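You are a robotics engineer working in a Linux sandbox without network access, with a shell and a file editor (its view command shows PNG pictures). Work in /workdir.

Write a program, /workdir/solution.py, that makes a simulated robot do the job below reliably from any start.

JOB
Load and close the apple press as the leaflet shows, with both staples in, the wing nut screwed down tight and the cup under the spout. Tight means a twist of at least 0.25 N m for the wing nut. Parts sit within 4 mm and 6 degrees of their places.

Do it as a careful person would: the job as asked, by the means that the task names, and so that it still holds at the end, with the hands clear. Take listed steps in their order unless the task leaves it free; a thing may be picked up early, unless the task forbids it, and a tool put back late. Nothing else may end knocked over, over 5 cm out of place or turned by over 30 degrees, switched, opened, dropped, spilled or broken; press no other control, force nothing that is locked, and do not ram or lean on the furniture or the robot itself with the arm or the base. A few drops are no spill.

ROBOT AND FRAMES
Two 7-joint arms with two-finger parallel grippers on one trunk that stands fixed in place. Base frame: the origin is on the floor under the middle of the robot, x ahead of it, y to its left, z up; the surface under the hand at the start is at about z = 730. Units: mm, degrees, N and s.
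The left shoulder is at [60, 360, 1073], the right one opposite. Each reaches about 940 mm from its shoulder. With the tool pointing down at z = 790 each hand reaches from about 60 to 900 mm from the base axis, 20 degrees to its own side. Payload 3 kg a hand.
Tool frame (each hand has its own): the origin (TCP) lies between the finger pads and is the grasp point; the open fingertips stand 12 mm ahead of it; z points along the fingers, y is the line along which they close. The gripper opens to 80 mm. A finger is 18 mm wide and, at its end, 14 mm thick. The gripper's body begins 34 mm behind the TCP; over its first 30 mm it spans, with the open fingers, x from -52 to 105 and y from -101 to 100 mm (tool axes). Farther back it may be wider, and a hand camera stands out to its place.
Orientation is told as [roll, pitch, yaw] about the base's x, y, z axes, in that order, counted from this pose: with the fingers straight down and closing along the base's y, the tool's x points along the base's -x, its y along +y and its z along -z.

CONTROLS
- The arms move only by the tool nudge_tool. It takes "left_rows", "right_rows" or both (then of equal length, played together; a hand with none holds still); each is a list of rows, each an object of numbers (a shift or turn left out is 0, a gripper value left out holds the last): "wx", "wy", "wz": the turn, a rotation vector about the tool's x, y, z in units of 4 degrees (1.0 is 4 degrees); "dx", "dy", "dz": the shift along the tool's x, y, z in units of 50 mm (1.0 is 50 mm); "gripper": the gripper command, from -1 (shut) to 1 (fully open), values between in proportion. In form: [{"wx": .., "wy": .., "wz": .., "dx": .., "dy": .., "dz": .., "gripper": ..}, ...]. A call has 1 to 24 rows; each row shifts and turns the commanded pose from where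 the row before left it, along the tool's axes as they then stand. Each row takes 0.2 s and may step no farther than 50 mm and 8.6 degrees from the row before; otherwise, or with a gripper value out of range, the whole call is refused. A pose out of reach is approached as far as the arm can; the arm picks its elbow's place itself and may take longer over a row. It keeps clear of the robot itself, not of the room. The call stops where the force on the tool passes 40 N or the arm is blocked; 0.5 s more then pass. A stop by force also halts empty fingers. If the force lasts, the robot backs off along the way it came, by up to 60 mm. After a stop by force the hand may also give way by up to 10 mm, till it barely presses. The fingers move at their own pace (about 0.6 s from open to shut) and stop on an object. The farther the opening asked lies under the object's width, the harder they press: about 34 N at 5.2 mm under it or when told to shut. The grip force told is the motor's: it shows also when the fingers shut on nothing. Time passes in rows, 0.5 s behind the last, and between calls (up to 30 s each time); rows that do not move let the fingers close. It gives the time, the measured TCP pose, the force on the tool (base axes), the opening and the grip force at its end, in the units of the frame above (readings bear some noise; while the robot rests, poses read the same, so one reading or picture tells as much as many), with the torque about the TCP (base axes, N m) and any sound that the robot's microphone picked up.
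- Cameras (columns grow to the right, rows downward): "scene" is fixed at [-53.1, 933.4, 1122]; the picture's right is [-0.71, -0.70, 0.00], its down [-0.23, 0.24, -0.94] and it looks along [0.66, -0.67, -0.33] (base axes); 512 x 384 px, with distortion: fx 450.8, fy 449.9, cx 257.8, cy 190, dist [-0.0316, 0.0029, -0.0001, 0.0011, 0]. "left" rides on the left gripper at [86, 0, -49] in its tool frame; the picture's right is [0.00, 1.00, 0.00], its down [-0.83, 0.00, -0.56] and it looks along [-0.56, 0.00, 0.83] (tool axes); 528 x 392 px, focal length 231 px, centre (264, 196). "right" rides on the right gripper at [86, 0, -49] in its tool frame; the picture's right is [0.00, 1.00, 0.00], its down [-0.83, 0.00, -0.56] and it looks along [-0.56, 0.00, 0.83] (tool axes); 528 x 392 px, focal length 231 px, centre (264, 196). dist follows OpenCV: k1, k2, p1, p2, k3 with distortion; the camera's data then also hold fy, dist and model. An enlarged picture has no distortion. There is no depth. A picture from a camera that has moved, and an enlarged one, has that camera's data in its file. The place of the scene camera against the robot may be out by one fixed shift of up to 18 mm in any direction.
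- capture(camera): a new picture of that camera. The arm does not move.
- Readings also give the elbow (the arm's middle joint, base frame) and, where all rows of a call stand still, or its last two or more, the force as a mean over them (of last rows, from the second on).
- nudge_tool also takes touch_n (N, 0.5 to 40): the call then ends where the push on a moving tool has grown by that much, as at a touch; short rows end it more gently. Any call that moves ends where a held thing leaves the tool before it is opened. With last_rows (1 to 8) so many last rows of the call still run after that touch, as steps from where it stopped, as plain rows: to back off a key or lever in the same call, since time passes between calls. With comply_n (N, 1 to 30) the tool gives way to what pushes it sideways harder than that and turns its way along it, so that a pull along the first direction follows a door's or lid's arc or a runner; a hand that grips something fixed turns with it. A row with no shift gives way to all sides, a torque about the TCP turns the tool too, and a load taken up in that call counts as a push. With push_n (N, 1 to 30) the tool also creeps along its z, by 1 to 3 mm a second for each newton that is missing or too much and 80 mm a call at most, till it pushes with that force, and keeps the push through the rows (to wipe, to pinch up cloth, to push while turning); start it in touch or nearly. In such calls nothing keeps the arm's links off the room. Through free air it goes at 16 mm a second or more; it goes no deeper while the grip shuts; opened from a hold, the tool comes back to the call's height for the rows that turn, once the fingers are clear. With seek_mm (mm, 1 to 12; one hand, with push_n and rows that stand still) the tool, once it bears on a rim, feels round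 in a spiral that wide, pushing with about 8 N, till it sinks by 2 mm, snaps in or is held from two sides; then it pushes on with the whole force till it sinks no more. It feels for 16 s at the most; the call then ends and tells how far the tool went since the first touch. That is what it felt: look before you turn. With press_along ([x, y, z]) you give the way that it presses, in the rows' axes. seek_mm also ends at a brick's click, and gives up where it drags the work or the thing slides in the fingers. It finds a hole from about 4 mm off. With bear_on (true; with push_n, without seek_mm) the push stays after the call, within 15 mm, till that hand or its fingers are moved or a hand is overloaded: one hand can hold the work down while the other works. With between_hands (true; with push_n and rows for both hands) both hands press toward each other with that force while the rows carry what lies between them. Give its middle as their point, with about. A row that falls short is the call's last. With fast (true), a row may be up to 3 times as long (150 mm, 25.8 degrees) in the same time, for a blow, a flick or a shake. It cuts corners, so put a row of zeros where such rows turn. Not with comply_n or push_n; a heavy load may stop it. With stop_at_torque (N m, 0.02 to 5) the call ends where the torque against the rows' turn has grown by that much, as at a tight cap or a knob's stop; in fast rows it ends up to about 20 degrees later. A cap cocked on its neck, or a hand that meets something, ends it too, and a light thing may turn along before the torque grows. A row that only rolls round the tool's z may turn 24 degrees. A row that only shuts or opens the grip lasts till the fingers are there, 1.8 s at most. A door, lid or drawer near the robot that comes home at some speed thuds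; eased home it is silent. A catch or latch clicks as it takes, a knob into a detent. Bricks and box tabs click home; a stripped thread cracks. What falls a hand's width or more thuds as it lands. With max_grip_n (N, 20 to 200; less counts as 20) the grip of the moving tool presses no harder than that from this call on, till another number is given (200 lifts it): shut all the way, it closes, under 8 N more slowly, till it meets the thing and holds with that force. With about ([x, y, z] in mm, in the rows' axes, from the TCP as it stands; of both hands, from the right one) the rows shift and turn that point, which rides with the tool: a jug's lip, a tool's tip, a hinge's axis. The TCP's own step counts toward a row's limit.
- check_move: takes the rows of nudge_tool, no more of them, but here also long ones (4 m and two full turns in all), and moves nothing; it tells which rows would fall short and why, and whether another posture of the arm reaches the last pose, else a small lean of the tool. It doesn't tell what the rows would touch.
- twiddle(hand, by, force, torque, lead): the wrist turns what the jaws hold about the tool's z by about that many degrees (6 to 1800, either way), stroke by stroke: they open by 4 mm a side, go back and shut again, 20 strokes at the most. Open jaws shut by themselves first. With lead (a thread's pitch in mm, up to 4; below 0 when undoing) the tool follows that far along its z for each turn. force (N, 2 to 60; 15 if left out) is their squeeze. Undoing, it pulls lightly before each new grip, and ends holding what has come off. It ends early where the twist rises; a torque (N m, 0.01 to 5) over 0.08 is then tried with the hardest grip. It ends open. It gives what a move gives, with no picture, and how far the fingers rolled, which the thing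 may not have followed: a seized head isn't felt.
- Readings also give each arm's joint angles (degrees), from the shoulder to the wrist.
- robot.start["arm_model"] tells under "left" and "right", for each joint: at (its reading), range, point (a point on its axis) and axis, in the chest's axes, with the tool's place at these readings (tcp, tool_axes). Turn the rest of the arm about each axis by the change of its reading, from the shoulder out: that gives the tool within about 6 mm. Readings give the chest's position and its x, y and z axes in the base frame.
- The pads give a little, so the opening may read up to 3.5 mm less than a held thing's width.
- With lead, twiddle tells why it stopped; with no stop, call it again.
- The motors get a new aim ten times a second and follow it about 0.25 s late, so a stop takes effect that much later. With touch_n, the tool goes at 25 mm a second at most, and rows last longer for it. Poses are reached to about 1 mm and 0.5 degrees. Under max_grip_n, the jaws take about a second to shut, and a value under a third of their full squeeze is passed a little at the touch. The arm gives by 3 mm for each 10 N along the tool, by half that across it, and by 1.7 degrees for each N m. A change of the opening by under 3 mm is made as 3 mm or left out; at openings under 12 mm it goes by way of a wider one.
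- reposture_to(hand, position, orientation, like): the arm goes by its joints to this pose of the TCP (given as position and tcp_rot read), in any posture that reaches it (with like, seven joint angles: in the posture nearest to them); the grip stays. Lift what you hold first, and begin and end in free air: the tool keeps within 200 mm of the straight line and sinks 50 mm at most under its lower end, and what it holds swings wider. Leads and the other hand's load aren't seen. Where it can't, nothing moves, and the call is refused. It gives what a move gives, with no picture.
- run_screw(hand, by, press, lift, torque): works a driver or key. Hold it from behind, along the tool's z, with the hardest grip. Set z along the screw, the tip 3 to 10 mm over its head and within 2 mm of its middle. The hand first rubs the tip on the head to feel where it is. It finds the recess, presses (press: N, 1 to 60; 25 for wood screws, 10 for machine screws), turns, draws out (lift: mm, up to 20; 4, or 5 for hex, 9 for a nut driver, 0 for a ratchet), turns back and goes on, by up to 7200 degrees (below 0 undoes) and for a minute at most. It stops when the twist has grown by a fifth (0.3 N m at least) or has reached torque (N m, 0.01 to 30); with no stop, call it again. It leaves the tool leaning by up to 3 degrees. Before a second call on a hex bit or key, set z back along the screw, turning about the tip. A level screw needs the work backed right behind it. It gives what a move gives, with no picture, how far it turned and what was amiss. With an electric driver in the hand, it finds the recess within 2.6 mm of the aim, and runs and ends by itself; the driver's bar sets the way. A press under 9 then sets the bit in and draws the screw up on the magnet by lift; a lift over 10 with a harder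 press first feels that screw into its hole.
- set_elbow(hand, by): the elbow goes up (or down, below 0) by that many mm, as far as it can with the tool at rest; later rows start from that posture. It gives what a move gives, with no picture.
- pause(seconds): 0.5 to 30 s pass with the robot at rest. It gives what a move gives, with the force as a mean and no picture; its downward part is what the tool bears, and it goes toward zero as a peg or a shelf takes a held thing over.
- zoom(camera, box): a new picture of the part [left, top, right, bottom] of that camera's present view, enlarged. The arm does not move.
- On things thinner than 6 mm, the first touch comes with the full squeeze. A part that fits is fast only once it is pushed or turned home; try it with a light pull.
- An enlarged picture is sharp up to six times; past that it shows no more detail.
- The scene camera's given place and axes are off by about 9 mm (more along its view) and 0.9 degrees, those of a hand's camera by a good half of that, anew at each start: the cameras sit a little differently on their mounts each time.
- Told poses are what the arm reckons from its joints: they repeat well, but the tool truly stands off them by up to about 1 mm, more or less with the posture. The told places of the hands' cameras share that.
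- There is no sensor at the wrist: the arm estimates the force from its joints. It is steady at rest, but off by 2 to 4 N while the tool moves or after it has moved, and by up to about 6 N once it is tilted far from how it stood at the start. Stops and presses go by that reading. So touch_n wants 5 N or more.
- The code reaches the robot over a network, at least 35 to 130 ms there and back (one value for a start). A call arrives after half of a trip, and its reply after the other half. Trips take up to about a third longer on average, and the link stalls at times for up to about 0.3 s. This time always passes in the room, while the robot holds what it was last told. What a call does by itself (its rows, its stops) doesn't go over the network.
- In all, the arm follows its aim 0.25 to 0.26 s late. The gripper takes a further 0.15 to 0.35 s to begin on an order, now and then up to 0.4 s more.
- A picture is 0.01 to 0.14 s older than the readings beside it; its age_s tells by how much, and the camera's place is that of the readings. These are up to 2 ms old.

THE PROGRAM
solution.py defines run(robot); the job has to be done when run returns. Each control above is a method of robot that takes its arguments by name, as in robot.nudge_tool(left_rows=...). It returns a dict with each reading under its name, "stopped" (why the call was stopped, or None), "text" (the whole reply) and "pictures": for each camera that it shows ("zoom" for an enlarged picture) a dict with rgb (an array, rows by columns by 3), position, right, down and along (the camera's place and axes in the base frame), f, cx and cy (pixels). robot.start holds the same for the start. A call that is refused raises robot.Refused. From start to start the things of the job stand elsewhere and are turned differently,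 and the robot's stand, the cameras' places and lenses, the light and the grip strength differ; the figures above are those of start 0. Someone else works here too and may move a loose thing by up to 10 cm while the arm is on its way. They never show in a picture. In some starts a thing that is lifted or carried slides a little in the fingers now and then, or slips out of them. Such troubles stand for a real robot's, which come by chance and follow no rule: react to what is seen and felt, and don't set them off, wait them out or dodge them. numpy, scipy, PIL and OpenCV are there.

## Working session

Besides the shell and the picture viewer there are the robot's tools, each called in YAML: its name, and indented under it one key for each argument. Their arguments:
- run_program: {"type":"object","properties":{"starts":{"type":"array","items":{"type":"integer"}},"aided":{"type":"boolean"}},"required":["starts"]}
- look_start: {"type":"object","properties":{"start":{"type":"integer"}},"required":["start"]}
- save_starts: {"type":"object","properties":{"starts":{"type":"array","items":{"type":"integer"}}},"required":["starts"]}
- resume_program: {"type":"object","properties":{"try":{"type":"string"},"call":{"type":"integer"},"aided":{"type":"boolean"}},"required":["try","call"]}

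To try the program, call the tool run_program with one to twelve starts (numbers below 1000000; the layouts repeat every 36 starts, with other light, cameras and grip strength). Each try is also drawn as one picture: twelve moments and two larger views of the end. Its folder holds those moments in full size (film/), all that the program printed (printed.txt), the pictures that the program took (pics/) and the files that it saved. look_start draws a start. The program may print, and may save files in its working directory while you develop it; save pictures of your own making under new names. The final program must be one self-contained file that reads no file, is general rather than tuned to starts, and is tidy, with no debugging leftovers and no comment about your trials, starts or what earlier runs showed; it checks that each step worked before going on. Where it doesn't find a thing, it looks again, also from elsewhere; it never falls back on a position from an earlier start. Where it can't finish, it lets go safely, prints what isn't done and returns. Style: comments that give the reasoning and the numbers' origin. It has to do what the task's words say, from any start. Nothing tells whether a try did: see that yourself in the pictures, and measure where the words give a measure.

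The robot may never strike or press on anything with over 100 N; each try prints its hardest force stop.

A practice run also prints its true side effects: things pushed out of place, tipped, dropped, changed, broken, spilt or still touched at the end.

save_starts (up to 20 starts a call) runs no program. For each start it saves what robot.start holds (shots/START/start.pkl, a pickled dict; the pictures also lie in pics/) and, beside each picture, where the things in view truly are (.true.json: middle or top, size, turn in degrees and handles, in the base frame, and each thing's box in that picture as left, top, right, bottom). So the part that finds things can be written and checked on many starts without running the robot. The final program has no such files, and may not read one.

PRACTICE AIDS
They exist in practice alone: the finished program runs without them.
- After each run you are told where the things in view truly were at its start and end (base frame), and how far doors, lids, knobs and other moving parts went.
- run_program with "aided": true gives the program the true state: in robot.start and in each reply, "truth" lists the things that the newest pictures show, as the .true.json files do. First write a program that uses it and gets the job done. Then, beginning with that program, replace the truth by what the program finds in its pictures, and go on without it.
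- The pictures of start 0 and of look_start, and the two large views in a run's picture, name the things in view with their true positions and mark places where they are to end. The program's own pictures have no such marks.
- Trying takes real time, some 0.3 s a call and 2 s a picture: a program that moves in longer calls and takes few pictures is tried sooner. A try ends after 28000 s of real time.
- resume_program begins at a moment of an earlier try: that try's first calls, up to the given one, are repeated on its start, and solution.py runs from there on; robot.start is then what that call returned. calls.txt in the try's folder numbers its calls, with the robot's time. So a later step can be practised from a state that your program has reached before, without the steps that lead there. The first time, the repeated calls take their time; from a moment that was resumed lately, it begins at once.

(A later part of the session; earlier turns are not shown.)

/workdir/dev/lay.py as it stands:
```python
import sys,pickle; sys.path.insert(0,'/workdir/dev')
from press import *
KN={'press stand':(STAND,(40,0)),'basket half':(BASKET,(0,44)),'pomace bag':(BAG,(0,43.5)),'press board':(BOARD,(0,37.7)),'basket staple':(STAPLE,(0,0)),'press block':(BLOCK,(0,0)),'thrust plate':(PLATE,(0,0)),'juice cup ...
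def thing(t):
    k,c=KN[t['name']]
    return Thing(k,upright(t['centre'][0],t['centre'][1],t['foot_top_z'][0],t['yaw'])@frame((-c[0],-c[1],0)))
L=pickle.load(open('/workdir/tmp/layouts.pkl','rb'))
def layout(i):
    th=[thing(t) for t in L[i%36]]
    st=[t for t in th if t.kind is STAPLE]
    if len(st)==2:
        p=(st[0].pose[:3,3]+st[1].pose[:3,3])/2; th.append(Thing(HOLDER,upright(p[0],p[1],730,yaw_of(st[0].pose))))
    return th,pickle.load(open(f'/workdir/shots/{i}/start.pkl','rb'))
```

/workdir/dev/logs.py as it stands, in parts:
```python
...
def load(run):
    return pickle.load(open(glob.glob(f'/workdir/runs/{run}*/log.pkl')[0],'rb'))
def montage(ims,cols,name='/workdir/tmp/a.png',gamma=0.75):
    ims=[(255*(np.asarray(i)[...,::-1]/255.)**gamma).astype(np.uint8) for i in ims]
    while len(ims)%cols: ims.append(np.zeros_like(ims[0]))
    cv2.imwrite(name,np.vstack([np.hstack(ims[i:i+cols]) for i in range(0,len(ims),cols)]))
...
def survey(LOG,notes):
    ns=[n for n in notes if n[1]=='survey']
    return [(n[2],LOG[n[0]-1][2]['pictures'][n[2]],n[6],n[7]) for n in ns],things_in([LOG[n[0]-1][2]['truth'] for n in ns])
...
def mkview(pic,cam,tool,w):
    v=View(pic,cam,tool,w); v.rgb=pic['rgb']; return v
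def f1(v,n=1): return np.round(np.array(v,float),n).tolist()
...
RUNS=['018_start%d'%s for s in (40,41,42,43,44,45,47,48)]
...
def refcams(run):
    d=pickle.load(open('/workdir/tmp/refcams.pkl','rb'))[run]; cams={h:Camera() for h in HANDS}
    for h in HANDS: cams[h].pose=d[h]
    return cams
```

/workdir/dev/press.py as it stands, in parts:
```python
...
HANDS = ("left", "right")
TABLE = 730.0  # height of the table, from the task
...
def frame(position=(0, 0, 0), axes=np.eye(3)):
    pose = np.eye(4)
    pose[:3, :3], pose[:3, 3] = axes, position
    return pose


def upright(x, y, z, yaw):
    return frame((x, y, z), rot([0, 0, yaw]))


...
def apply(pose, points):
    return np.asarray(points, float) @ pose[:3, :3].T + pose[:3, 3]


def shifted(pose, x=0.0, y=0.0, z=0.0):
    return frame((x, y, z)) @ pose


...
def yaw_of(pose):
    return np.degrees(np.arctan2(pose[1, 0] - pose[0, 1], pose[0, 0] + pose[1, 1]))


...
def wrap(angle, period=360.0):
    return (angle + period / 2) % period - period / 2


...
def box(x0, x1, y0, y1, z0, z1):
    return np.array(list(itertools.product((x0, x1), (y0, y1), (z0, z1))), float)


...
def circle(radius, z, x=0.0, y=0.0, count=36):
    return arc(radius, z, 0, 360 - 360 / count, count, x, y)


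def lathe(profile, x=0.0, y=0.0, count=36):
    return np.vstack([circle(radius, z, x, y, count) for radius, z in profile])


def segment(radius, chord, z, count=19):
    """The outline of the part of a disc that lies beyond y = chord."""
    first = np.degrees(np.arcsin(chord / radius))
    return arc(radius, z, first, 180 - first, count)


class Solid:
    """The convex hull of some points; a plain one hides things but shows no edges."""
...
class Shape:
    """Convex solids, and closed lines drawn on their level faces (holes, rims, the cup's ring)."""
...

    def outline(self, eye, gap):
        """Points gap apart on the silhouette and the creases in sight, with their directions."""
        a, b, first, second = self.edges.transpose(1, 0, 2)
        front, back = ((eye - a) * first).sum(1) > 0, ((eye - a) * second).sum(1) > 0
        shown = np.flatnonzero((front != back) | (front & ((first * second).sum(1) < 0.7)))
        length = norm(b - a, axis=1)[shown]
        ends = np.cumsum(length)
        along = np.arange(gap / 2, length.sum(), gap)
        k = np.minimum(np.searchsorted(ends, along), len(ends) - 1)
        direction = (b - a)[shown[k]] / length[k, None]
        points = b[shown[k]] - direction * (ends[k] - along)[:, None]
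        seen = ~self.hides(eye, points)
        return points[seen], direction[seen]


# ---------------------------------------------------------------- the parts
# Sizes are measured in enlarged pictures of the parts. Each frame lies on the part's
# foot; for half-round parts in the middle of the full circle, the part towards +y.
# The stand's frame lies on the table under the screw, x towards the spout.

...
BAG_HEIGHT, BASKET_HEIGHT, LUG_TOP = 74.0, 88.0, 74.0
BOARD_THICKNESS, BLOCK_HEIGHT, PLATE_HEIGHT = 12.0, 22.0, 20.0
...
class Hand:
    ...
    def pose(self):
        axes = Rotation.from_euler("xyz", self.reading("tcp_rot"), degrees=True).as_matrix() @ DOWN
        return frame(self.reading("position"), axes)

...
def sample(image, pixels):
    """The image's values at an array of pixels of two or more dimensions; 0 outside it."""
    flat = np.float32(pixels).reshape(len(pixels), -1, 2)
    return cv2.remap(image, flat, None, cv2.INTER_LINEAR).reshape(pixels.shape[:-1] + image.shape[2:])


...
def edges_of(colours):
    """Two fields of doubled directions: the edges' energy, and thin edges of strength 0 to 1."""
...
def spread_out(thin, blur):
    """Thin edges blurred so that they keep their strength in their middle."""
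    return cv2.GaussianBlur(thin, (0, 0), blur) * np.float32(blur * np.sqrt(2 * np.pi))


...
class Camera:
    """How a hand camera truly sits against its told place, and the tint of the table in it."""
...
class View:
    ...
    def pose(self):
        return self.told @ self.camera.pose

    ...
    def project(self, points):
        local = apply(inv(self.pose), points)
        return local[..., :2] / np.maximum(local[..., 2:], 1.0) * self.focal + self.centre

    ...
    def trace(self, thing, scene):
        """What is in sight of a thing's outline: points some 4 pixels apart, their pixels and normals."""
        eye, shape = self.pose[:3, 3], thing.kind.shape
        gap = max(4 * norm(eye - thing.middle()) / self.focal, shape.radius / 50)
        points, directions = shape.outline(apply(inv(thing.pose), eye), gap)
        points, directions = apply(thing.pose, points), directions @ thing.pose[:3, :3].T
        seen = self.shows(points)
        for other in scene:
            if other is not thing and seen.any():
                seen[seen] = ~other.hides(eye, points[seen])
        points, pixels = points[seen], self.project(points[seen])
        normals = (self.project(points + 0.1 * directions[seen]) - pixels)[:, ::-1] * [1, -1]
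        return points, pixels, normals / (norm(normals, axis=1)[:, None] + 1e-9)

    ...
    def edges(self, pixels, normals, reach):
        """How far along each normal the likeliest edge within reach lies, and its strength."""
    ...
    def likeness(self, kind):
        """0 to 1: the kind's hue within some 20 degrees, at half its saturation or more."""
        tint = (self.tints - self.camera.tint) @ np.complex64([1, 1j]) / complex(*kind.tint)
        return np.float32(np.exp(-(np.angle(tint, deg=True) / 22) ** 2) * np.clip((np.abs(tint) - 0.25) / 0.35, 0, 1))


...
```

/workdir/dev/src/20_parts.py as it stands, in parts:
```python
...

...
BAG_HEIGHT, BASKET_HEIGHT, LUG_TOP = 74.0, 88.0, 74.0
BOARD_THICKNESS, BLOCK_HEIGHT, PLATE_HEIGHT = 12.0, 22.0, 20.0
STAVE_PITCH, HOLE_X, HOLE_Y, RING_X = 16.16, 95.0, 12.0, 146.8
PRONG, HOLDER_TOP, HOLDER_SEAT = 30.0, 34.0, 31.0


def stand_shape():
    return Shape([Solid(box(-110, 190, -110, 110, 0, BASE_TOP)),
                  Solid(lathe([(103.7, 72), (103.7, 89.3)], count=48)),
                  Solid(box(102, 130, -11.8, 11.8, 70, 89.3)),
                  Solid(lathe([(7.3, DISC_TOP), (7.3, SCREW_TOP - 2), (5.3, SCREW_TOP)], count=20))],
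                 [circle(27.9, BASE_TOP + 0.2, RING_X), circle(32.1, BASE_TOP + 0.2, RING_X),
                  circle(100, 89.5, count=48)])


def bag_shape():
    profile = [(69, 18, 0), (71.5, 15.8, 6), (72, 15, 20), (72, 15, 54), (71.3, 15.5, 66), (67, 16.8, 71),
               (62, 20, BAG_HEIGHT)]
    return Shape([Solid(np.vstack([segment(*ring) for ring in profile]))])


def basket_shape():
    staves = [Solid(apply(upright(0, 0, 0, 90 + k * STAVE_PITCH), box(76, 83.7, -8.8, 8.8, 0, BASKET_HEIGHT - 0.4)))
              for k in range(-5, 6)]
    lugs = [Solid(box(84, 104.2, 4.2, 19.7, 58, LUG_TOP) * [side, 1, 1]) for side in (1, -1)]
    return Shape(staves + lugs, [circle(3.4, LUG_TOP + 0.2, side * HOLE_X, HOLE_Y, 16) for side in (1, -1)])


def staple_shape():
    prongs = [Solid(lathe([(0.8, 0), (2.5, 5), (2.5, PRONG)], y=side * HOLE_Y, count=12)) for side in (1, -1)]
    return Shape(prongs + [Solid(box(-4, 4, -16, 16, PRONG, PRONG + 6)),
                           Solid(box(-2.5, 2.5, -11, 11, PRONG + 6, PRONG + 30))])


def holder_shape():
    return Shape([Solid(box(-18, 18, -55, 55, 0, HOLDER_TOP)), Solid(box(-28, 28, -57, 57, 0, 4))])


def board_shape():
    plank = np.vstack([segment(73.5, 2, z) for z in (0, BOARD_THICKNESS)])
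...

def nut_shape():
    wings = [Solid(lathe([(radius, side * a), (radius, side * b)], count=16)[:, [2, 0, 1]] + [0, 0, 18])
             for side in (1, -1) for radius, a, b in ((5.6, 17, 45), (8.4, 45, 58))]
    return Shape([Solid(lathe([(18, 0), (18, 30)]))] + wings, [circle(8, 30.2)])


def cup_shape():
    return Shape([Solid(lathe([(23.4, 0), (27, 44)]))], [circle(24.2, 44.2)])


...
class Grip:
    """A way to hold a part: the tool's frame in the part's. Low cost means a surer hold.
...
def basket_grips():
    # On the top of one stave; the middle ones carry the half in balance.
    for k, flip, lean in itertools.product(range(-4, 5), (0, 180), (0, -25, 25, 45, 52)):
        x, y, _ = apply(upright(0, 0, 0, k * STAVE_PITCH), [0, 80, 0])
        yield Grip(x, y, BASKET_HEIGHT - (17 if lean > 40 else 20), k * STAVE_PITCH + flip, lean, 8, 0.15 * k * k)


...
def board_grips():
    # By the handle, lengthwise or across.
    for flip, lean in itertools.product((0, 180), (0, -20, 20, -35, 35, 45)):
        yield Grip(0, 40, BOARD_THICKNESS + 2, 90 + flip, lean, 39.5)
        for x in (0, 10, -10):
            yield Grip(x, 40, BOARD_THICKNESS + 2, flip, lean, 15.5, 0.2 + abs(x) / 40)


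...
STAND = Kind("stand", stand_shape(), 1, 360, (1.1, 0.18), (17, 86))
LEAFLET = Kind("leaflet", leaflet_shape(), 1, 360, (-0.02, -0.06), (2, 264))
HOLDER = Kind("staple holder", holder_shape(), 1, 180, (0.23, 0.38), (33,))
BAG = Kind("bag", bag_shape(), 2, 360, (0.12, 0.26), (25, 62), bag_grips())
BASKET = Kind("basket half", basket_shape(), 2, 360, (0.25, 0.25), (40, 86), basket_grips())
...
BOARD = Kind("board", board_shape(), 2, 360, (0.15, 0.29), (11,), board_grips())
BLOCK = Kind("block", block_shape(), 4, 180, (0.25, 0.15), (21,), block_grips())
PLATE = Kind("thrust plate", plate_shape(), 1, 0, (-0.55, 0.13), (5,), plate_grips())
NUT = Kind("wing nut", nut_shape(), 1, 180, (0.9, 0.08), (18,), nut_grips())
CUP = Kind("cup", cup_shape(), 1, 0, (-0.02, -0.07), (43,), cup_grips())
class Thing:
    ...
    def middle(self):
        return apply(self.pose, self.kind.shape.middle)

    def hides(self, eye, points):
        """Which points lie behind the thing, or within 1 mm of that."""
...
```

View /workdir/tmp/a.png

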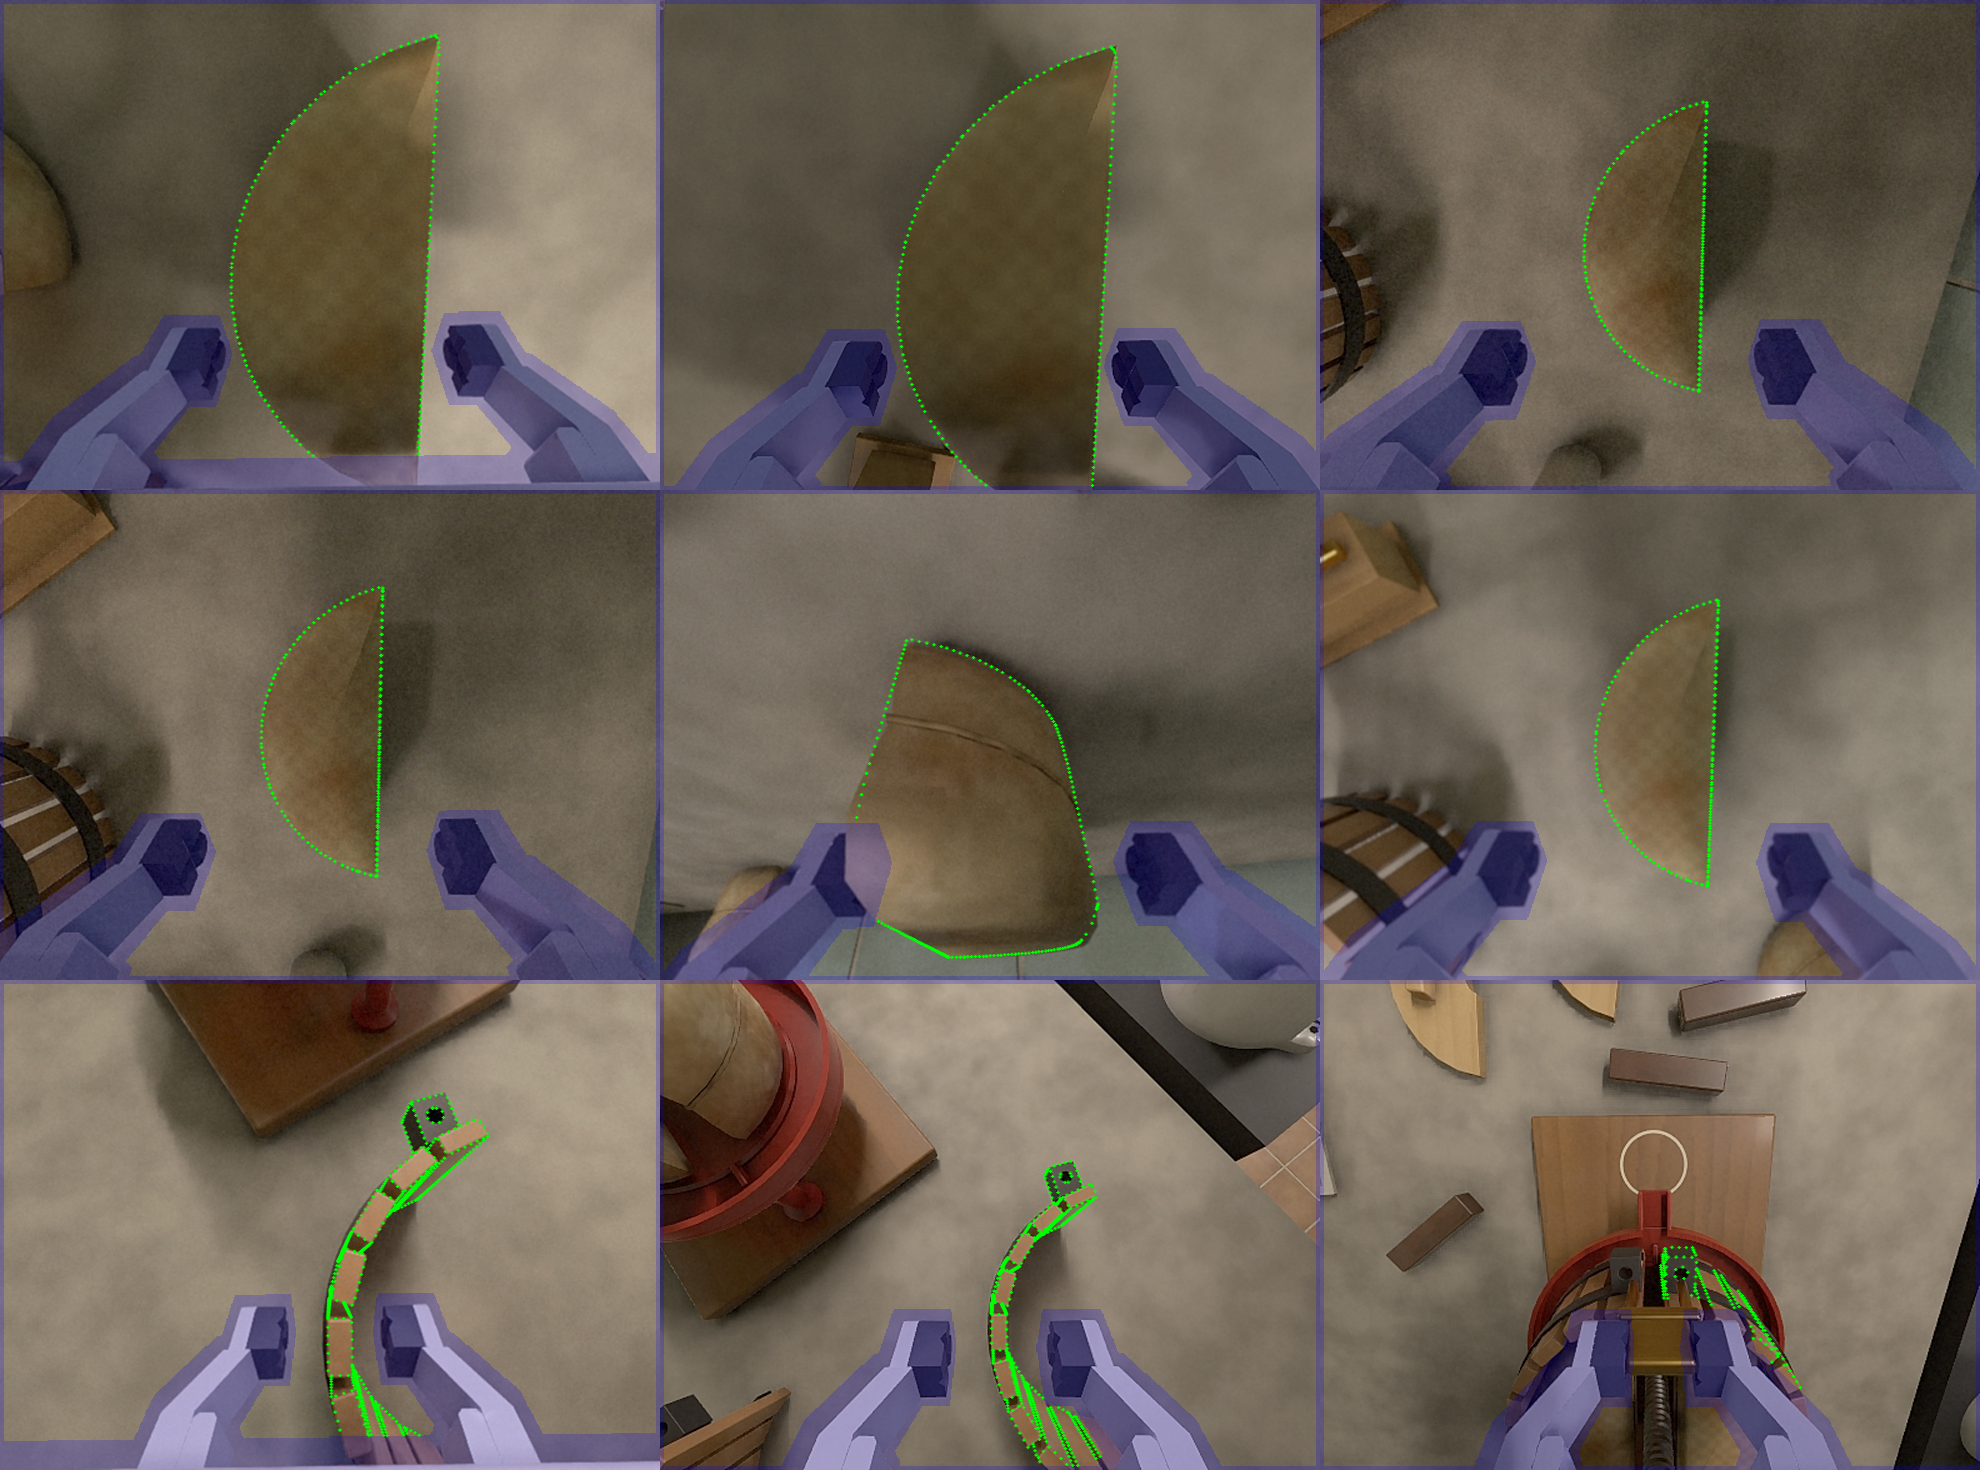

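```bash
cd /workdir; python3 - <<'E'
p='/workdir/dev/src/20_parts.py'; s=open(p).read()
old=s[s.index("BASE_TOP, TRAY_FLOOR"):s.index("def nut_shape")]
new='''BASE_TOP, TRAY_FLOOR, DISC_TOP, SCREW_TOP = 18.0, 76.0, 80.0, 248.0
BAG_HEIGHT, BASKET_HEIGHT, LUG_TOP = 74.0, 88.0, 74.0
BOARD_THICKNESS, BLOCK_HEIGHT, PLATE_HEIGHT = 12.0, 22.0, 20.0
STAVE_PITCH, HOLE_X, HOLE_Y, RING_X = 16.15, 95.0, 12.0, 146.4
PRONG, HOLDER_TOP, HOLDER_SEAT = 30.0, 34.0, 31.0


def stand_shape():
    return Shape([Solid(box(-109.2, 189.4, -109.4, 109.4, 0, BASE_TOP - 0.6)),
                  Solid(lathe([(103, 72), (103, 89.8)], count=48)),
                  Solid(box(102, 129, -12, 12, 70.4, 89.8)),
                  Solid(lathe([(7.9, DISC_TOP), (7.9, SCREW_TOP - 2.5), (6, SCREW_TOP - 0.5)], count=20))],
                 [circle(28.2, BASE_TOP, RING_X), circle(31.3, BASE_TOP, RING_X), circle(98.9, 90, count=48)])


def bag_shape():
    profile = [(67, 17, 0), (71, 15, 6), (71.6, 14.8, 20), (71.4, 15, 66), (68.3, 16.1, 71), (64.7, 16.8, BAG_HEIGHT)]
    return Shape([Solid(np.vstack([segment(*ring) for ring in profile]))])


def basket_shape():
    staves = [Solid(apply(upright(0, 0, 0, 90 + k * STAVE_PITCH), box(75.3, 83, -8.6, 8.6, 0, BASKET_HEIGHT - 0.2)))
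              for k in range(-5, 6)]
    lugs = [Solid(box(83, 103.8, 4.1, 19.7, 58, LUG_TOP) * [side, 1, 1]) for side in (1, -1)]
    return Shape(staves + lugs, [circle(3.5, LUG_TOP + 0.2, side * HOLE_X, HOLE_Y, 16) for side in (1, -1)])


def staple_shape():
    prongs = [Solid(lathe([(1.1, 0), (2.4, 5), (2.4, PRONG + 1)], y=side * 11.6, count=12)) for side in (1, -1)]
    return Shape(prongs + [Solid(box(-3.5, 3.5, -15.6, 15.6, PRONG + 0.9, PRONG + 6)),
                           Solid(box(-1.9, 1.9, -10.7, 10.7, PRONG + 6, PRONG + 30))])


def holder_shape():
    return Shape([Solid(box(-18, 18, -55, 55, 0, HOLDER_TOP - 0.5)), Solid(box(-28, 28, -60, 60, 0, 2.5))])


def board_shape():
    plank = np.vstack([segment(73.8, 2.2, z) for z in (0, BOARD_THICKNESS - 0.4)])
    return Shape([Solid(plank), Solid(box(-19.6, 19.6, 34.4, 48.5, BOARD_THICKNESS - 0.4, 27.2))])


def block_shape():
    return Shape([Solid(box(-11.7, 11.7, -49.5, 49.5, 0, BLOCK_HEIGHT - 0.4))])


def plate_shape():
    return Shape([Solid(lathe([(44.1, 0), (44.1, 5.6)])), Solid(lathe([(17, 5.6), (17, PLATE_HEIGHT)]))],
                 [circle(8.8, PLATE_HEIGHT + 0.2)])


'''
s=s.replace(old,new)
s=s.replace("Shape([Solid(lathe([(23.4, 0), (27, 44)]))], [circle(24.2, 44.2)])","Shape([Solid(lathe([(22.9, 0), (27.1, 44.5)]))], [circle(23.9, 44.7)])")
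s=s.replace("Grip(0, 40, BOARD_THICKNESS + 2, 90","Grip(0, 41.4, BOARD_THICKNESS + 2, 90").replace("Grip(x, 40, BOARD_THICKNESS + 2, flip, lean, 15.5","Grip(x, 41.4, BOARD_THICKNESS + 2, flip, lean, 14.5")
s=s.replace("[0, 80, 0])","[0, 79.2, 0])").replace("k * STAVE_PITCH + flip, lean, 8, 0.15","k * STAVE_PITCH + flip, lean, 9, 0.15")
open(p,'w').write(s)
p='/workdir/dev/src/10_geometry.py'; s=open(p).read()
old=s[s.index("    def outline(self, eye, gap):"):]
new='''    def outline(self, eye, gap):
        """Points on the silhouette and the creases in sight, with their directions.

        They are gap radians apart as seen from the eye, or more where that gives over 600.
        """
        a, b, first, second = self.edges.transpose(1, 0, 2)
        front, back = ((eye - a) * first).sum(1) > 0, ((eye - a) * second).sum(1) > 0
        shown = (front != back) | (front & ((first * second).sum(1) < 0.7))
        a, b = a[shown], b[shown]
        length = norm(np.cross(a - eye, b - eye), axis=1) / (((a + b) / 2 - eye) ** 2).sum(1)
        ends = np.cumsum(length)
        along = np.arange(gap / 2, ends[-1], max(gap, ends[-1] / 600))
        k = np.searchsorted(ends, along)
        points = b[k] - (b - a)[k] * ((ends[k] - along) / length[k])[:, None]
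        seen = ~self.hides(eye, points)
        return points[seen], ((b - a) / norm(b - a, axis=1)[:, None])[k[seen]]

    def holds(self, points, swell):
        """Which points lie in the shape, grown by swell."""
        return np.any([(points @ solid.planes[:, :3].T + solid.planes[:, 3]).max(-1) < swell
                       for solid in self.solids], 0)
'''
s=s.replace(old,new); open(p,'w').write(s)
p='/workdir/dev/src/50_vision.py'; s=open(p).read()
s=s.replace('''        eye, shape = self.pose[:3, 3], thing.kind.shape
        gap = max(4 * norm(eye - thing.middle()) / self.focal, shape.radius / 50)
        points, directions = shape.outline(apply(inv(thing.pose), eye), gap)
''','''        eye = self.pose[:3, 3]
        points, directions = thing.kind.shape.outline(apply(inv(thing.pose), eye), 3 / self.focal)
''').replace("points some 4 pixels apart","points some 3 pixels apart")
s+='''

# ---------------------------------------------------------------- finding things

CELL = 3.0  # of the maps from above: about two pixels in the survey
WORKSPACE = np.array([[130.0, -620.0], [1090.0, 880.0]])  # the corners of what the hands can reach, and a bit more


def grid_over(window, z):
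    x, y = np.meshgrid(*(np.arange(low, high, CELL) for low, high in window.T))
    return np.dstack([x, y, np.full_like(x, z)])


def overhead(views, images, grid):
    """The mean of the views' images over a level grid. What lies at that height lines up, all else blurs."""
    total, weights = 0.0, 0.1
    for view, image in zip(views, images):
        pixels, rays = view.project(grid), grid - view.pose[:3, 3]
        weight = (sample(view.free, pixels) * (rays[..., 2] / norm(rays, axis=2)) ** 2)[..., None]
        total, weights = total + weight * image(pixels), weights + weight
    return np.float32(total / weights)


def stencil(kind, pose, z):
    """A section of the part to match against maps of its colour and of edges; a perfect match gives 2."""
    size = CELL * int(kind.shape.radius / CELL + 5)
    grid = grid_over(np.array([[-size, -size], [size + 1, size + 1]]), z)
    inside = np.float32(kind.shape.holds(apply(inv(pose), grid), 1.2))
    around = cv2.dilate(inside, np.ones((7, 7))) - cv2.dilate(inside, np.ones((3, 3)))
    rim = edges_of(cv2.GaussianBlur(inside, (0, 0), 0.8)[..., None].repeat(3, 2))[0]
    return np.dstack([inside / inside.sum() - 0.6 * around / around.sum(), rim / norm(rim, axis=2).sum()])


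def guesses(views, kind, window, count):
    """The likeliest frames of a part of this kind on the table."""
    poses = [upright(0, 0, 0, yaw) @ frame(-kind.shape.middle * [1, 1, 0]) for yaw in range(0, kind.period or 10, 10)]
    images = [lambda pixels, view=view, likeness=view.likeness(kind): np.dstack(
        [sample(likeness, pixels), spread_out(edges_of(sample(view.colours, pixels))[1], 1.2)]) for view in views]
    scores = 0.0
    for z in kind.levels:
        maps = overhead(views, images, grid_over(window, TABLE + z))
        stencils = [stencil(kind, pose, z) for pose in poses]
        maps = cv2.copyMakeBorder(maps, *[len(stencils[0]) // 2] * 4, cv2.BORDER_CONSTANT)
        scores += np.array([cv2.matchTemplate(maps, one, cv2.TM_CCORR) for one in stencils]) / len(kind.levels)
    found = []
    for _ in range(count):
        turn, row, column = np.unravel_index(scores.argmax(), scores.shape)
        found.append((scores.max(), shifted(poses[turn], *(window[0] + CELL * np.array([column, row])), TABLE)))
        scores[np.arange(turn - 4, turn + 5) % len(poses), max(row - 7, 0):row + 8, max(column - 7, 0):column + 8] = 0
    return found


def table_tint(views):
    """Most of what the survey sees in the middle of the workspace is bare table."""
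    grid = grid_over(WORKSPACE + [[170, 270], [-190, -280]], TABLE)
    return np.median(np.vstack([sample(view.tints, view.project(grid))[sample(view.free, view.project(grid)) > 0]
                                for view in views]), 0)
'''
open(p,'w').write(s)
E
cat dev/src/*.py > dev/press.py
cat > tmp/v6.py <<'E'
import sys,time; sys.path.insert(0,'dev')
from logs import *
for s in sys.argv[1:]:
    LOG,notes=load(f'018_start{s}')
    pics,th=survey(LOG,notes); cams={h:Camera() for h in HANDS}
    V=[mkview(p,cams[h],T,w) for h,p,T,w in pics]
    for c in cams.values(): c.tint=table_tint([v for v in V if v.camera is c])
    for kind in (STAND,PLATE,NUT,BOARD,BASKET,BLOCK,HOLDER,BAG,CUP,LEAFLET):
        t0=time.time(); G=guesses(V,kind,WORKSPACE,kind.count*2+3); out=[]
        for sc,T in G:
            c=[t for t in th if t.kind is kind]; m=apply(T,kind.shape.middle)
            if c:
                t=min(c,key=lambda t:norm(t.middle()-m)); e=norm(t.middle()-m); a=wrap(yaw_of(T)-yaw_of(t.pose),kind.period) if kind.period else 0
                out.append('%.2f%s'%(sc,'*(%d,%d)'%(e,a) if e<15 and abs(a)<20 else '~' if e<40 else ''))
            else: out.append('%.2f(%d,%d,%d)'%(sc,m[0],m[1],yaw_of(T)))
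        print(s,kind.name,'%.1fs'%(time.time()-t0),*out)
E
export OMP_NUM_THREADS=1 OPENBLAS_NUM_THREADS=1; python3 tmp/v6.py 40 41 > tmp/o1 2>&1 & python3 tmp/v6.py 44 47; wait; cat tmp/o1
```

```text
44 stand 3.9s 1.01*(0,-4) 0.87 0.87 0.84~ 0.83~
44 thrust plate 0.4s 1.29*(3,0) 0.59~ 0.57~ 0.50~ 0.48~
44 wing nut 0.9s 1.04*(6,-2) 0.64 0.62 0.59 0.57
44 board 1.5s 1.32*(7,-3) 1.32*(5,-2) 1.06 1.00~ 0.97 0.97 0.95~
44 basket half 2.8s 0.72*(3,3) 0.70*(6,4) 0.58~ 0.57~ 0.56~ 0.54~ 0.51
44 block 0.9s 1.03*(7,0) 0.99*(1,0) 0.92*(5,4) 0.84*(7,5) 0.81 0.76~ 0.73 0.72 0.72 0.70 0.70~
44 staple holder 0.9s 1.02*(9,-1) 0.89 0.88 0.87 0.84
44 bag 3.2s 0.97*(1,-3) 0.94*(13,-1) 0.93 0.86~ 0.86 0.85 0.79
44 cup 0.4s 0.94*(3,0) 0.79 0.72 0.68 0.68
44 leaflet 3.7s 0.54(259,70,-90) 0.52(262,94,-90) 0.52(259,46,-90) 0.50(262,118,-90) 0.50(358,70,89)
47 stand 3.9s 1.02*(8,0) 0.90 0.87 0.86 0.82~
47 thrust plate 0.4s 1.07*(8,0) 0.75~ 0.57~ 0.47~ 0.38~
47 wing nut 1.0s 0.74*(8,2) 0.60 0.59 0.59 0.55
47 board 1.6s 1.17*(9,0) 1.16*(6,1) 1.11 1.09 0.99 0.99~ 0.98
47 basket half 2.8s 0.72*(2,-7) 0.62*(5,-2) 0.58~ 0.56 0.56~ 0.53~ 0.53
47 block 0.9s 0.85*(5,-1) 0.85 0.80 0.76*(8,1) 0.74*(9,5) 0.73*(6,-1) 0.73 0.71 0.71 0.71 0.70
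47 staple holder 0.9s 1.30*(6,-2) 0.98 0.96 0.96 0.94
47 bag 3.4s 1.07 1.01 0.97*(8,3) 0.92 0.85 0.85 0.85*(3,-7)
47 cup 0.4s 0.84*(7,0) 0.79 0.72 0.68 0.67
47 leaflet 3.7s 0.65(262,64,-90) 0.62(262,88,-90) 0.62(262,40,-90) 0.60(262,16,-90) 0.59(262,112,-90)
40 stand 3.7s 1.12*(5,-2) 0.96 0.95 0.89 0.87~
40 thrust plate 0.4s 1.33*(5,0) 0.61~ 0.59~ 0.53~ 0.52~
40 wing nut 0.9s 1.08*(6,5) 0.66 0.61 0.60 0.58
40 board 1.5s 1.35*(2,-2) 1.31*(6,2) 1.03 1.00 0.99~ 0.98 0.92~
40 basket half 2.8s 0.67*(4,-2) 0.59 0.57~ 0.57*(3,3) 0.56 0.55 0.53
40 block 0.9s 1.22*(7,0) 1.08*(3,2) 0.98*(4,-1) 0.81~ 0.80 0.77 0.75~ 0.75 0.75 0.75~ 0.74
40 staple holder 0.9s 1.07*(9,-5) 0.90 0.87 0.83 0.81
40 bag 3.2s 1.06*(10,4) 1.01*(3,2) 0.95 0.89 0.88 0.86 0.85
40 cup 0.4s 0.83*(4,0) 0.77 0.69 0.69 0.68
40 leaflet 3.8s 0.66(262,70,-90) 0.63(262,46,-90) 0.63(262,94,-90) 0.61(262,22,-90) 0.60(262,118,-90)
41 stand 4.1s 0.98*(1,-3) 0.87 0.83 0.82 0.81~
41 thrust plate 0.4s 1.40*(2,0) 0.65~ 0.54~ 0.54~ 0.53~
41 wing nut 1.0s 1.04*(4,-6) 0.63 0.62 0.59 0.54
41 board 1.6s 1.32*(3,-3) 1.32*(5,-1) 0.96 0.94 0.94~ 0.94~ 0.92
41 basket half 2.9s 0.79*(6,0) 0.74~ 0.66*(6,3) 0.62~ 0.60 0.53 0.53~
41 block 0.9s 1.04*(2,3) 1.03*(4,3) 0.95*(2,-4) 0.85*(4,-3) 0.82 0.79~ 0.78 0.78 0.77 0.75 0.74
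41 staple holder 0.9s 1.09~ 0.91 0.90*(9,8) 0.84 0.78
41 bag 3.3s 1.05*(12,2) 0.94~ 0.81 0.80 0.80 0.78~ 0.77
41 cup 0.4s 1.14~ 0.78 0.71 0.71 0.68
41 leaflet 3.6s 0.63(262,61,-90) 0.61(262,85,-90) 0.60(262,37,-90) 0.57(262,109,-90) 0.56(361,61,89)
```

```bash
cd /workdir; cat > tmp/v7.py <<'E'
import sys,time; sys.path.insert(0,'dev')
from logs import *
ims=[]
for run in RUNS:
    LOG,notes=load(run)
    pics,th=survey(LOG,notes); cams=refcams(run)
    V=[mkview(p,cams[h],T,w) for h,p,T,w in pics]
    for c in cams.values(): c.tint=table_tint([v for v in V if v.camera is c])
    g=grid_over(WORKSPACE,730)
    m=overhead(V,[lambda px,v=v:sample(np.float32(v.rgb),px) for v in V],g)
    l=overhead(V,[lambda px,v=v:sample(v.likeness(LEAFLET),px)[...,None] for v in V],g)
    ims.append(np.clip(m*1.5,0,255).astype(np.uint8)[::-1,::-1].transpose(1,0,2)); ims.append(np.uint8(255*l.repeat(3,2))[::-1,::-1].transpose(1,0,2))
montage(ims,4,gamma=1)
E
export OMP_NUM_THREADS=1 OPENBLAS_NUM_THREADS=1; python3 tmp/v7.py
```

```text
(no output)
```

View /workdir/tmp/a.png

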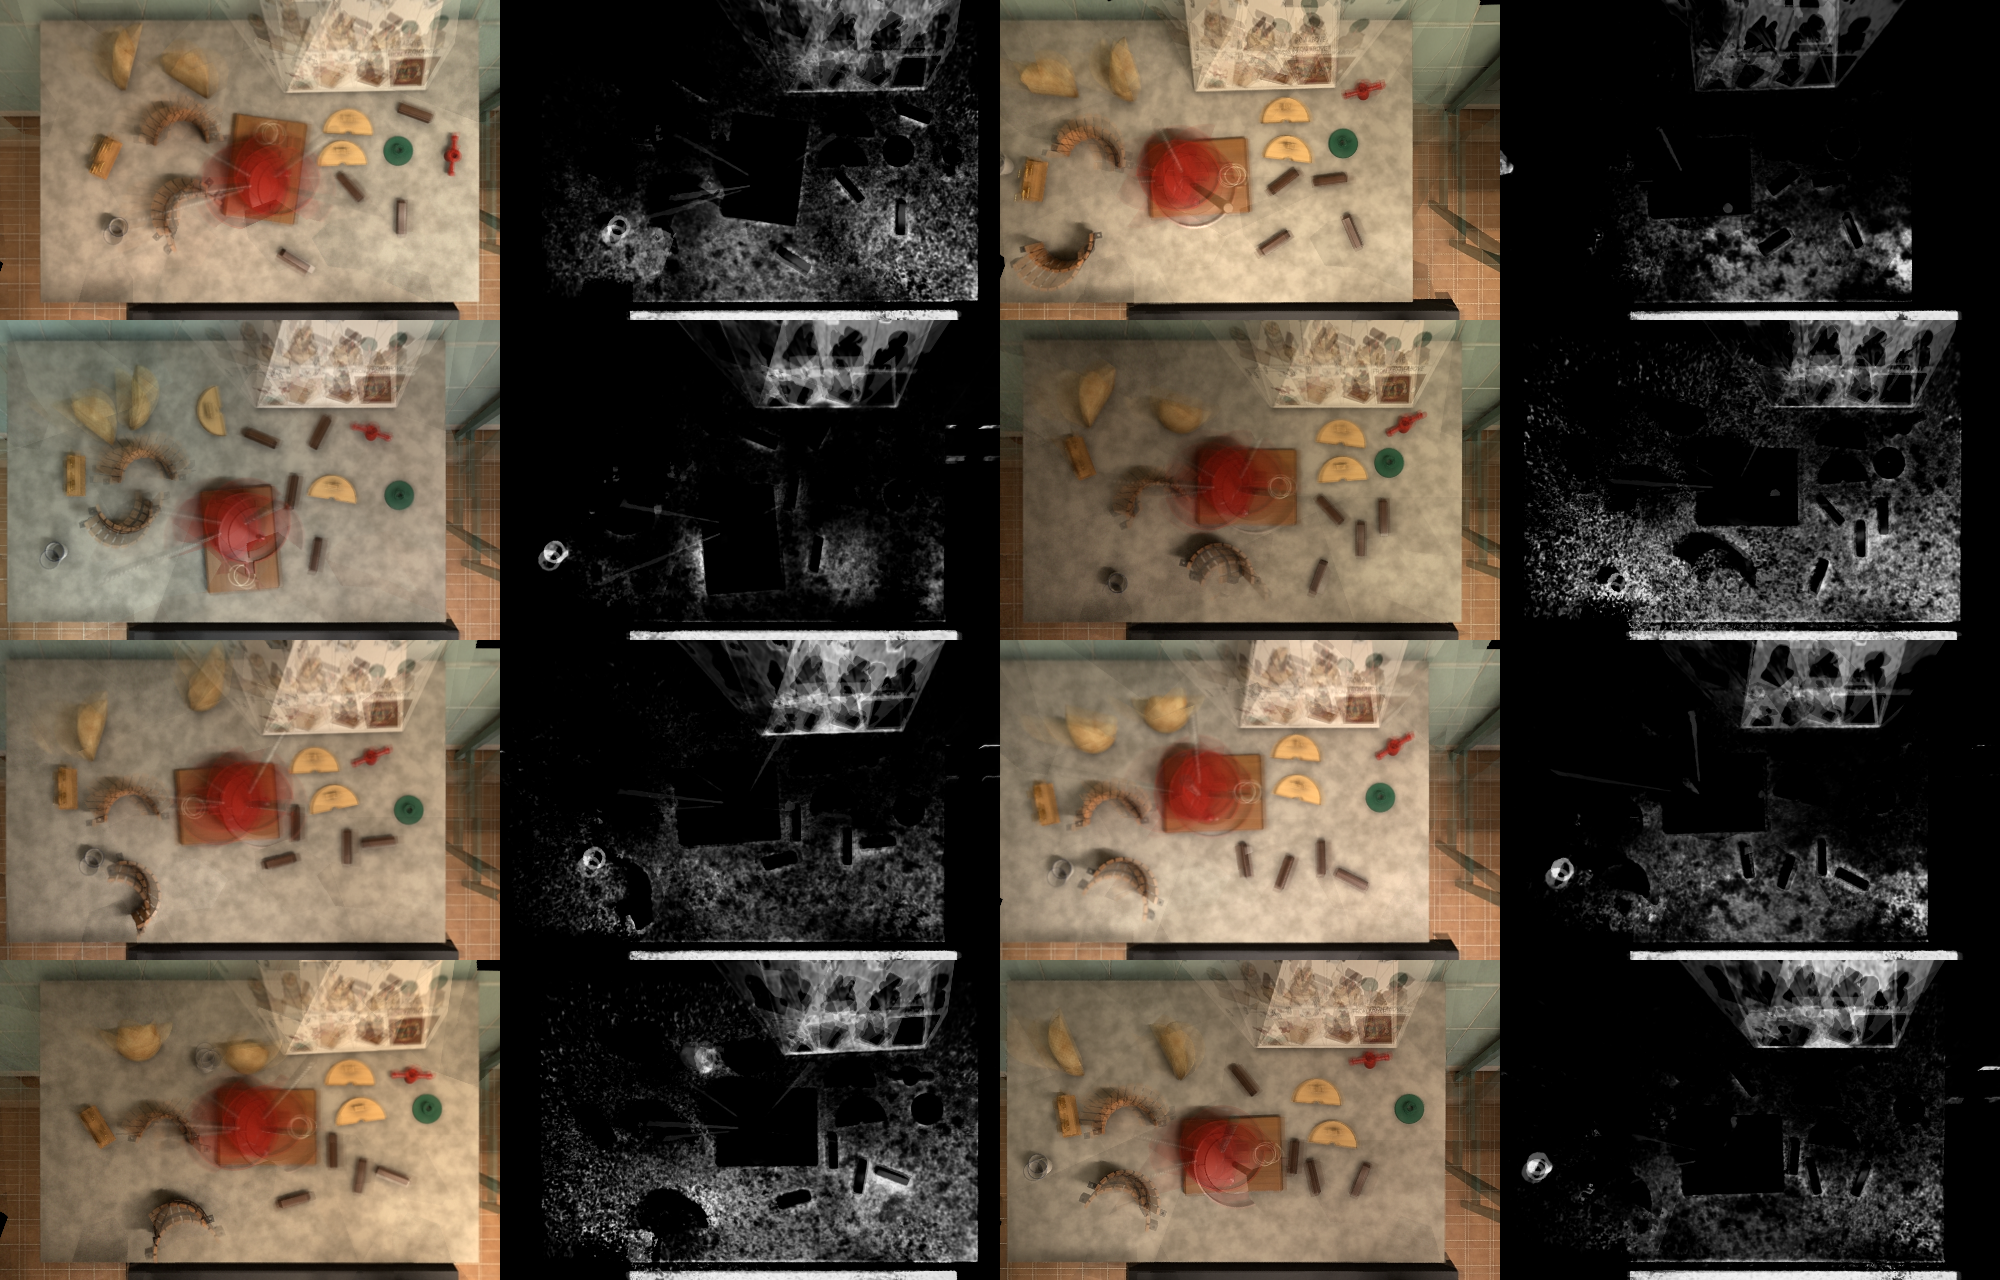

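```bash
cd /workdir; cat > tmp/q2.py <<'E'
import sys; sys.path.insert(0,'dev')
from logs import *
import collections
D=collections.defaultdict(list)
for i in range(36):
    for t in L[i]: D[t['name']].append(t['centre'][:2])
for k,v in D.items(): print(k,len(v),np.min(v,0),np.max(v,0))
for run in RUNS[1:]:
    LOG,notes=load(run)
    for n in notes:
        if n[3]=='basket half' and n[1] in('above','down','open','left'):
            tr=LOG[n[0]-1][2]['truth']; st=[thing(t) for t in tr if t['name']=='press stand']
            if not st: continue
            b=min([t for t in tr if t['name']=='basket half'],key=lambda t:norm(thing(t).middle()-apply(n[4],BASKET.shape.middle)))
            d=inv(upright(*st[0].pose[:2,3],806,yaw_of(n[4])))@thing(b).pose
            F=LOG[n[0]-2][2].get(n[2]+'_wrist_force')
            print(run[-2:] if n[1]=='above' else '',n[1],f1(d[:3,3]),f1(yaw_of(d)),b['tilt'],end=' | ' if n[1]!='left' else '\n')
E
python3 tmp/q2.py; grep -h "== basket" runs/018*/printed.txt | cut -c1-110 | awk '{print $5,$7,$9,$15,$16,$17}' | tr '\n' ';'
```

```text
press stand 36 [405.  77.] [674. 287.]
basket half 72 [316. 122.] [865. 764.]
pomace bag 72 [410. 120.] [930. 819.]
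press board 72 [ 569. -213.] [807. 250.]
basket staple 71 [460. 487.] [800. 808.]
press block 144 [ 272. -480.] [760. 311.]
thrust plate 36 [ 377. -442.] [770.  66.]
juice cup 35 [309. 251.] [860. 860.]
wing nut 36 [ 369. -470.] [818. -58.]
41 above [2.0, 0.1, 28.0] 1.0 1 |  down [1.3, 0.1, 0.0] 0.0 1 |  open [1.3, 0.1, 0.0] 0.0 0 |  left [2.9, 3.1, 0.0] 2.0 0
41 above [1.4, -0.1, 29.0] 0.0 0 |  down [-0.7, -1.0, 5.0] 0.0 0 |  open [0.1, -1.0, 0.0] 1.0 0 |  left [0.1, -1.0, 0.0] 1.0 0
42 above [-0.3, -0.3, 28.0] -0.0 1 |  down [-0.3, -0.3, 6.0] -0.0 0 |  open [0.6, -0.4, 0.0] -0.0 0 |  left [0.6, -0.4, 0.0] -0.0 0
44 above [0.1, -0.7, 27.0] 0.0 1 |  down [0.2, 0.3, 3.0] 0.0 1 |  open [0.5, 1.2, 0.0] -1.0 0 |  left [0.5, 1.2, 0.0] -1.0 0
44 above [-1.8, -0.0, 23.0] -1.0 2 |  down [-0.8, -0.1, 0.0] -1.0 2 |  open [0.5, 0.8, 0.0] -2.0 0 |  left [0.5, 0.8, 0.0] -2.0 0
45 above [0.5, -0.6, 28.0] -0.0 1 |  down [-1.5, 0.5, 5.0] -0.0 1 |  open [-0.5, -0.6, 0.0] -0.0 0 |  left [-0.5, -0.6, 0.0] -0.0 0
45 above [0.5, -0.4, 26.0] -0.0 1 |  down [-0.4, 0.6, 4.0] -0.0 1 |  open [0.0, 0.6, 0.0] -2.0 0 |  left [0.0, 0.6, 0.0] -2.0 0
47 above [0.0, 0.0, 28.0] 0.0 1 |  down [1.8, 0.0, 5.0] 1.0 1 |  open [1.0, 0.0, 0.0] 0.0 0 |  left [1.0, 0.0, 0.0] 0.0 0
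47 above [1.0, 1.0, 24.0] -0.0 2 |  down [0.8, 0.0, 3.0] 1.0 2 |  open [0.2, 1.0, 0.0] -1.0 0 |  left [0.2, 1.0, 0.0] -1.0 0
48 above [-0.5, -0.6, 29.0] -0.0 1 |  down [-0.5, 0.4, 6.0] -0.0 0 |  open [2.1, 1.4, 0.0] 2.0 0 |  left [2.1, 1.4, 0.0] 2.0 0
48 above [0.5, -0.4, 29.0] -0.0 0 |  down [-1.2, -0.3, 5.0] -1.0 1 |  open [-1.2, -0.3, 0.0] -1.0 0 |  left [-1.2, -0.3, 0.0] -1.0 0
left 45 3.2 [22.3, 76.8, 85.8];left 45 3.8 [-42.8, 67.6, 85.8];left 45 3.4 [0.0, 80.0, 85.8];left 45 4.3 [0.0, 80.0, 85.8];left 45 3.8 [42.8, 67.6, 85.8];left 45 3.4 [22.3, 76.8, 85.8];left 45 3.5 [-22.3, 76.8, 85.8];left 45 3.2 [22.3, 76.8, 85.8];left 45 4.7 [42.8, 67.6, 85.8];left 45 3.4 [22.3, 76.8, 85.8];left 45 5.5 [59.9, 53.0, 85.8];left 45 3.3 [22.3, 76.8, 85.8];left 45 4.5 [-42.8, 67.6, 85.8];
```

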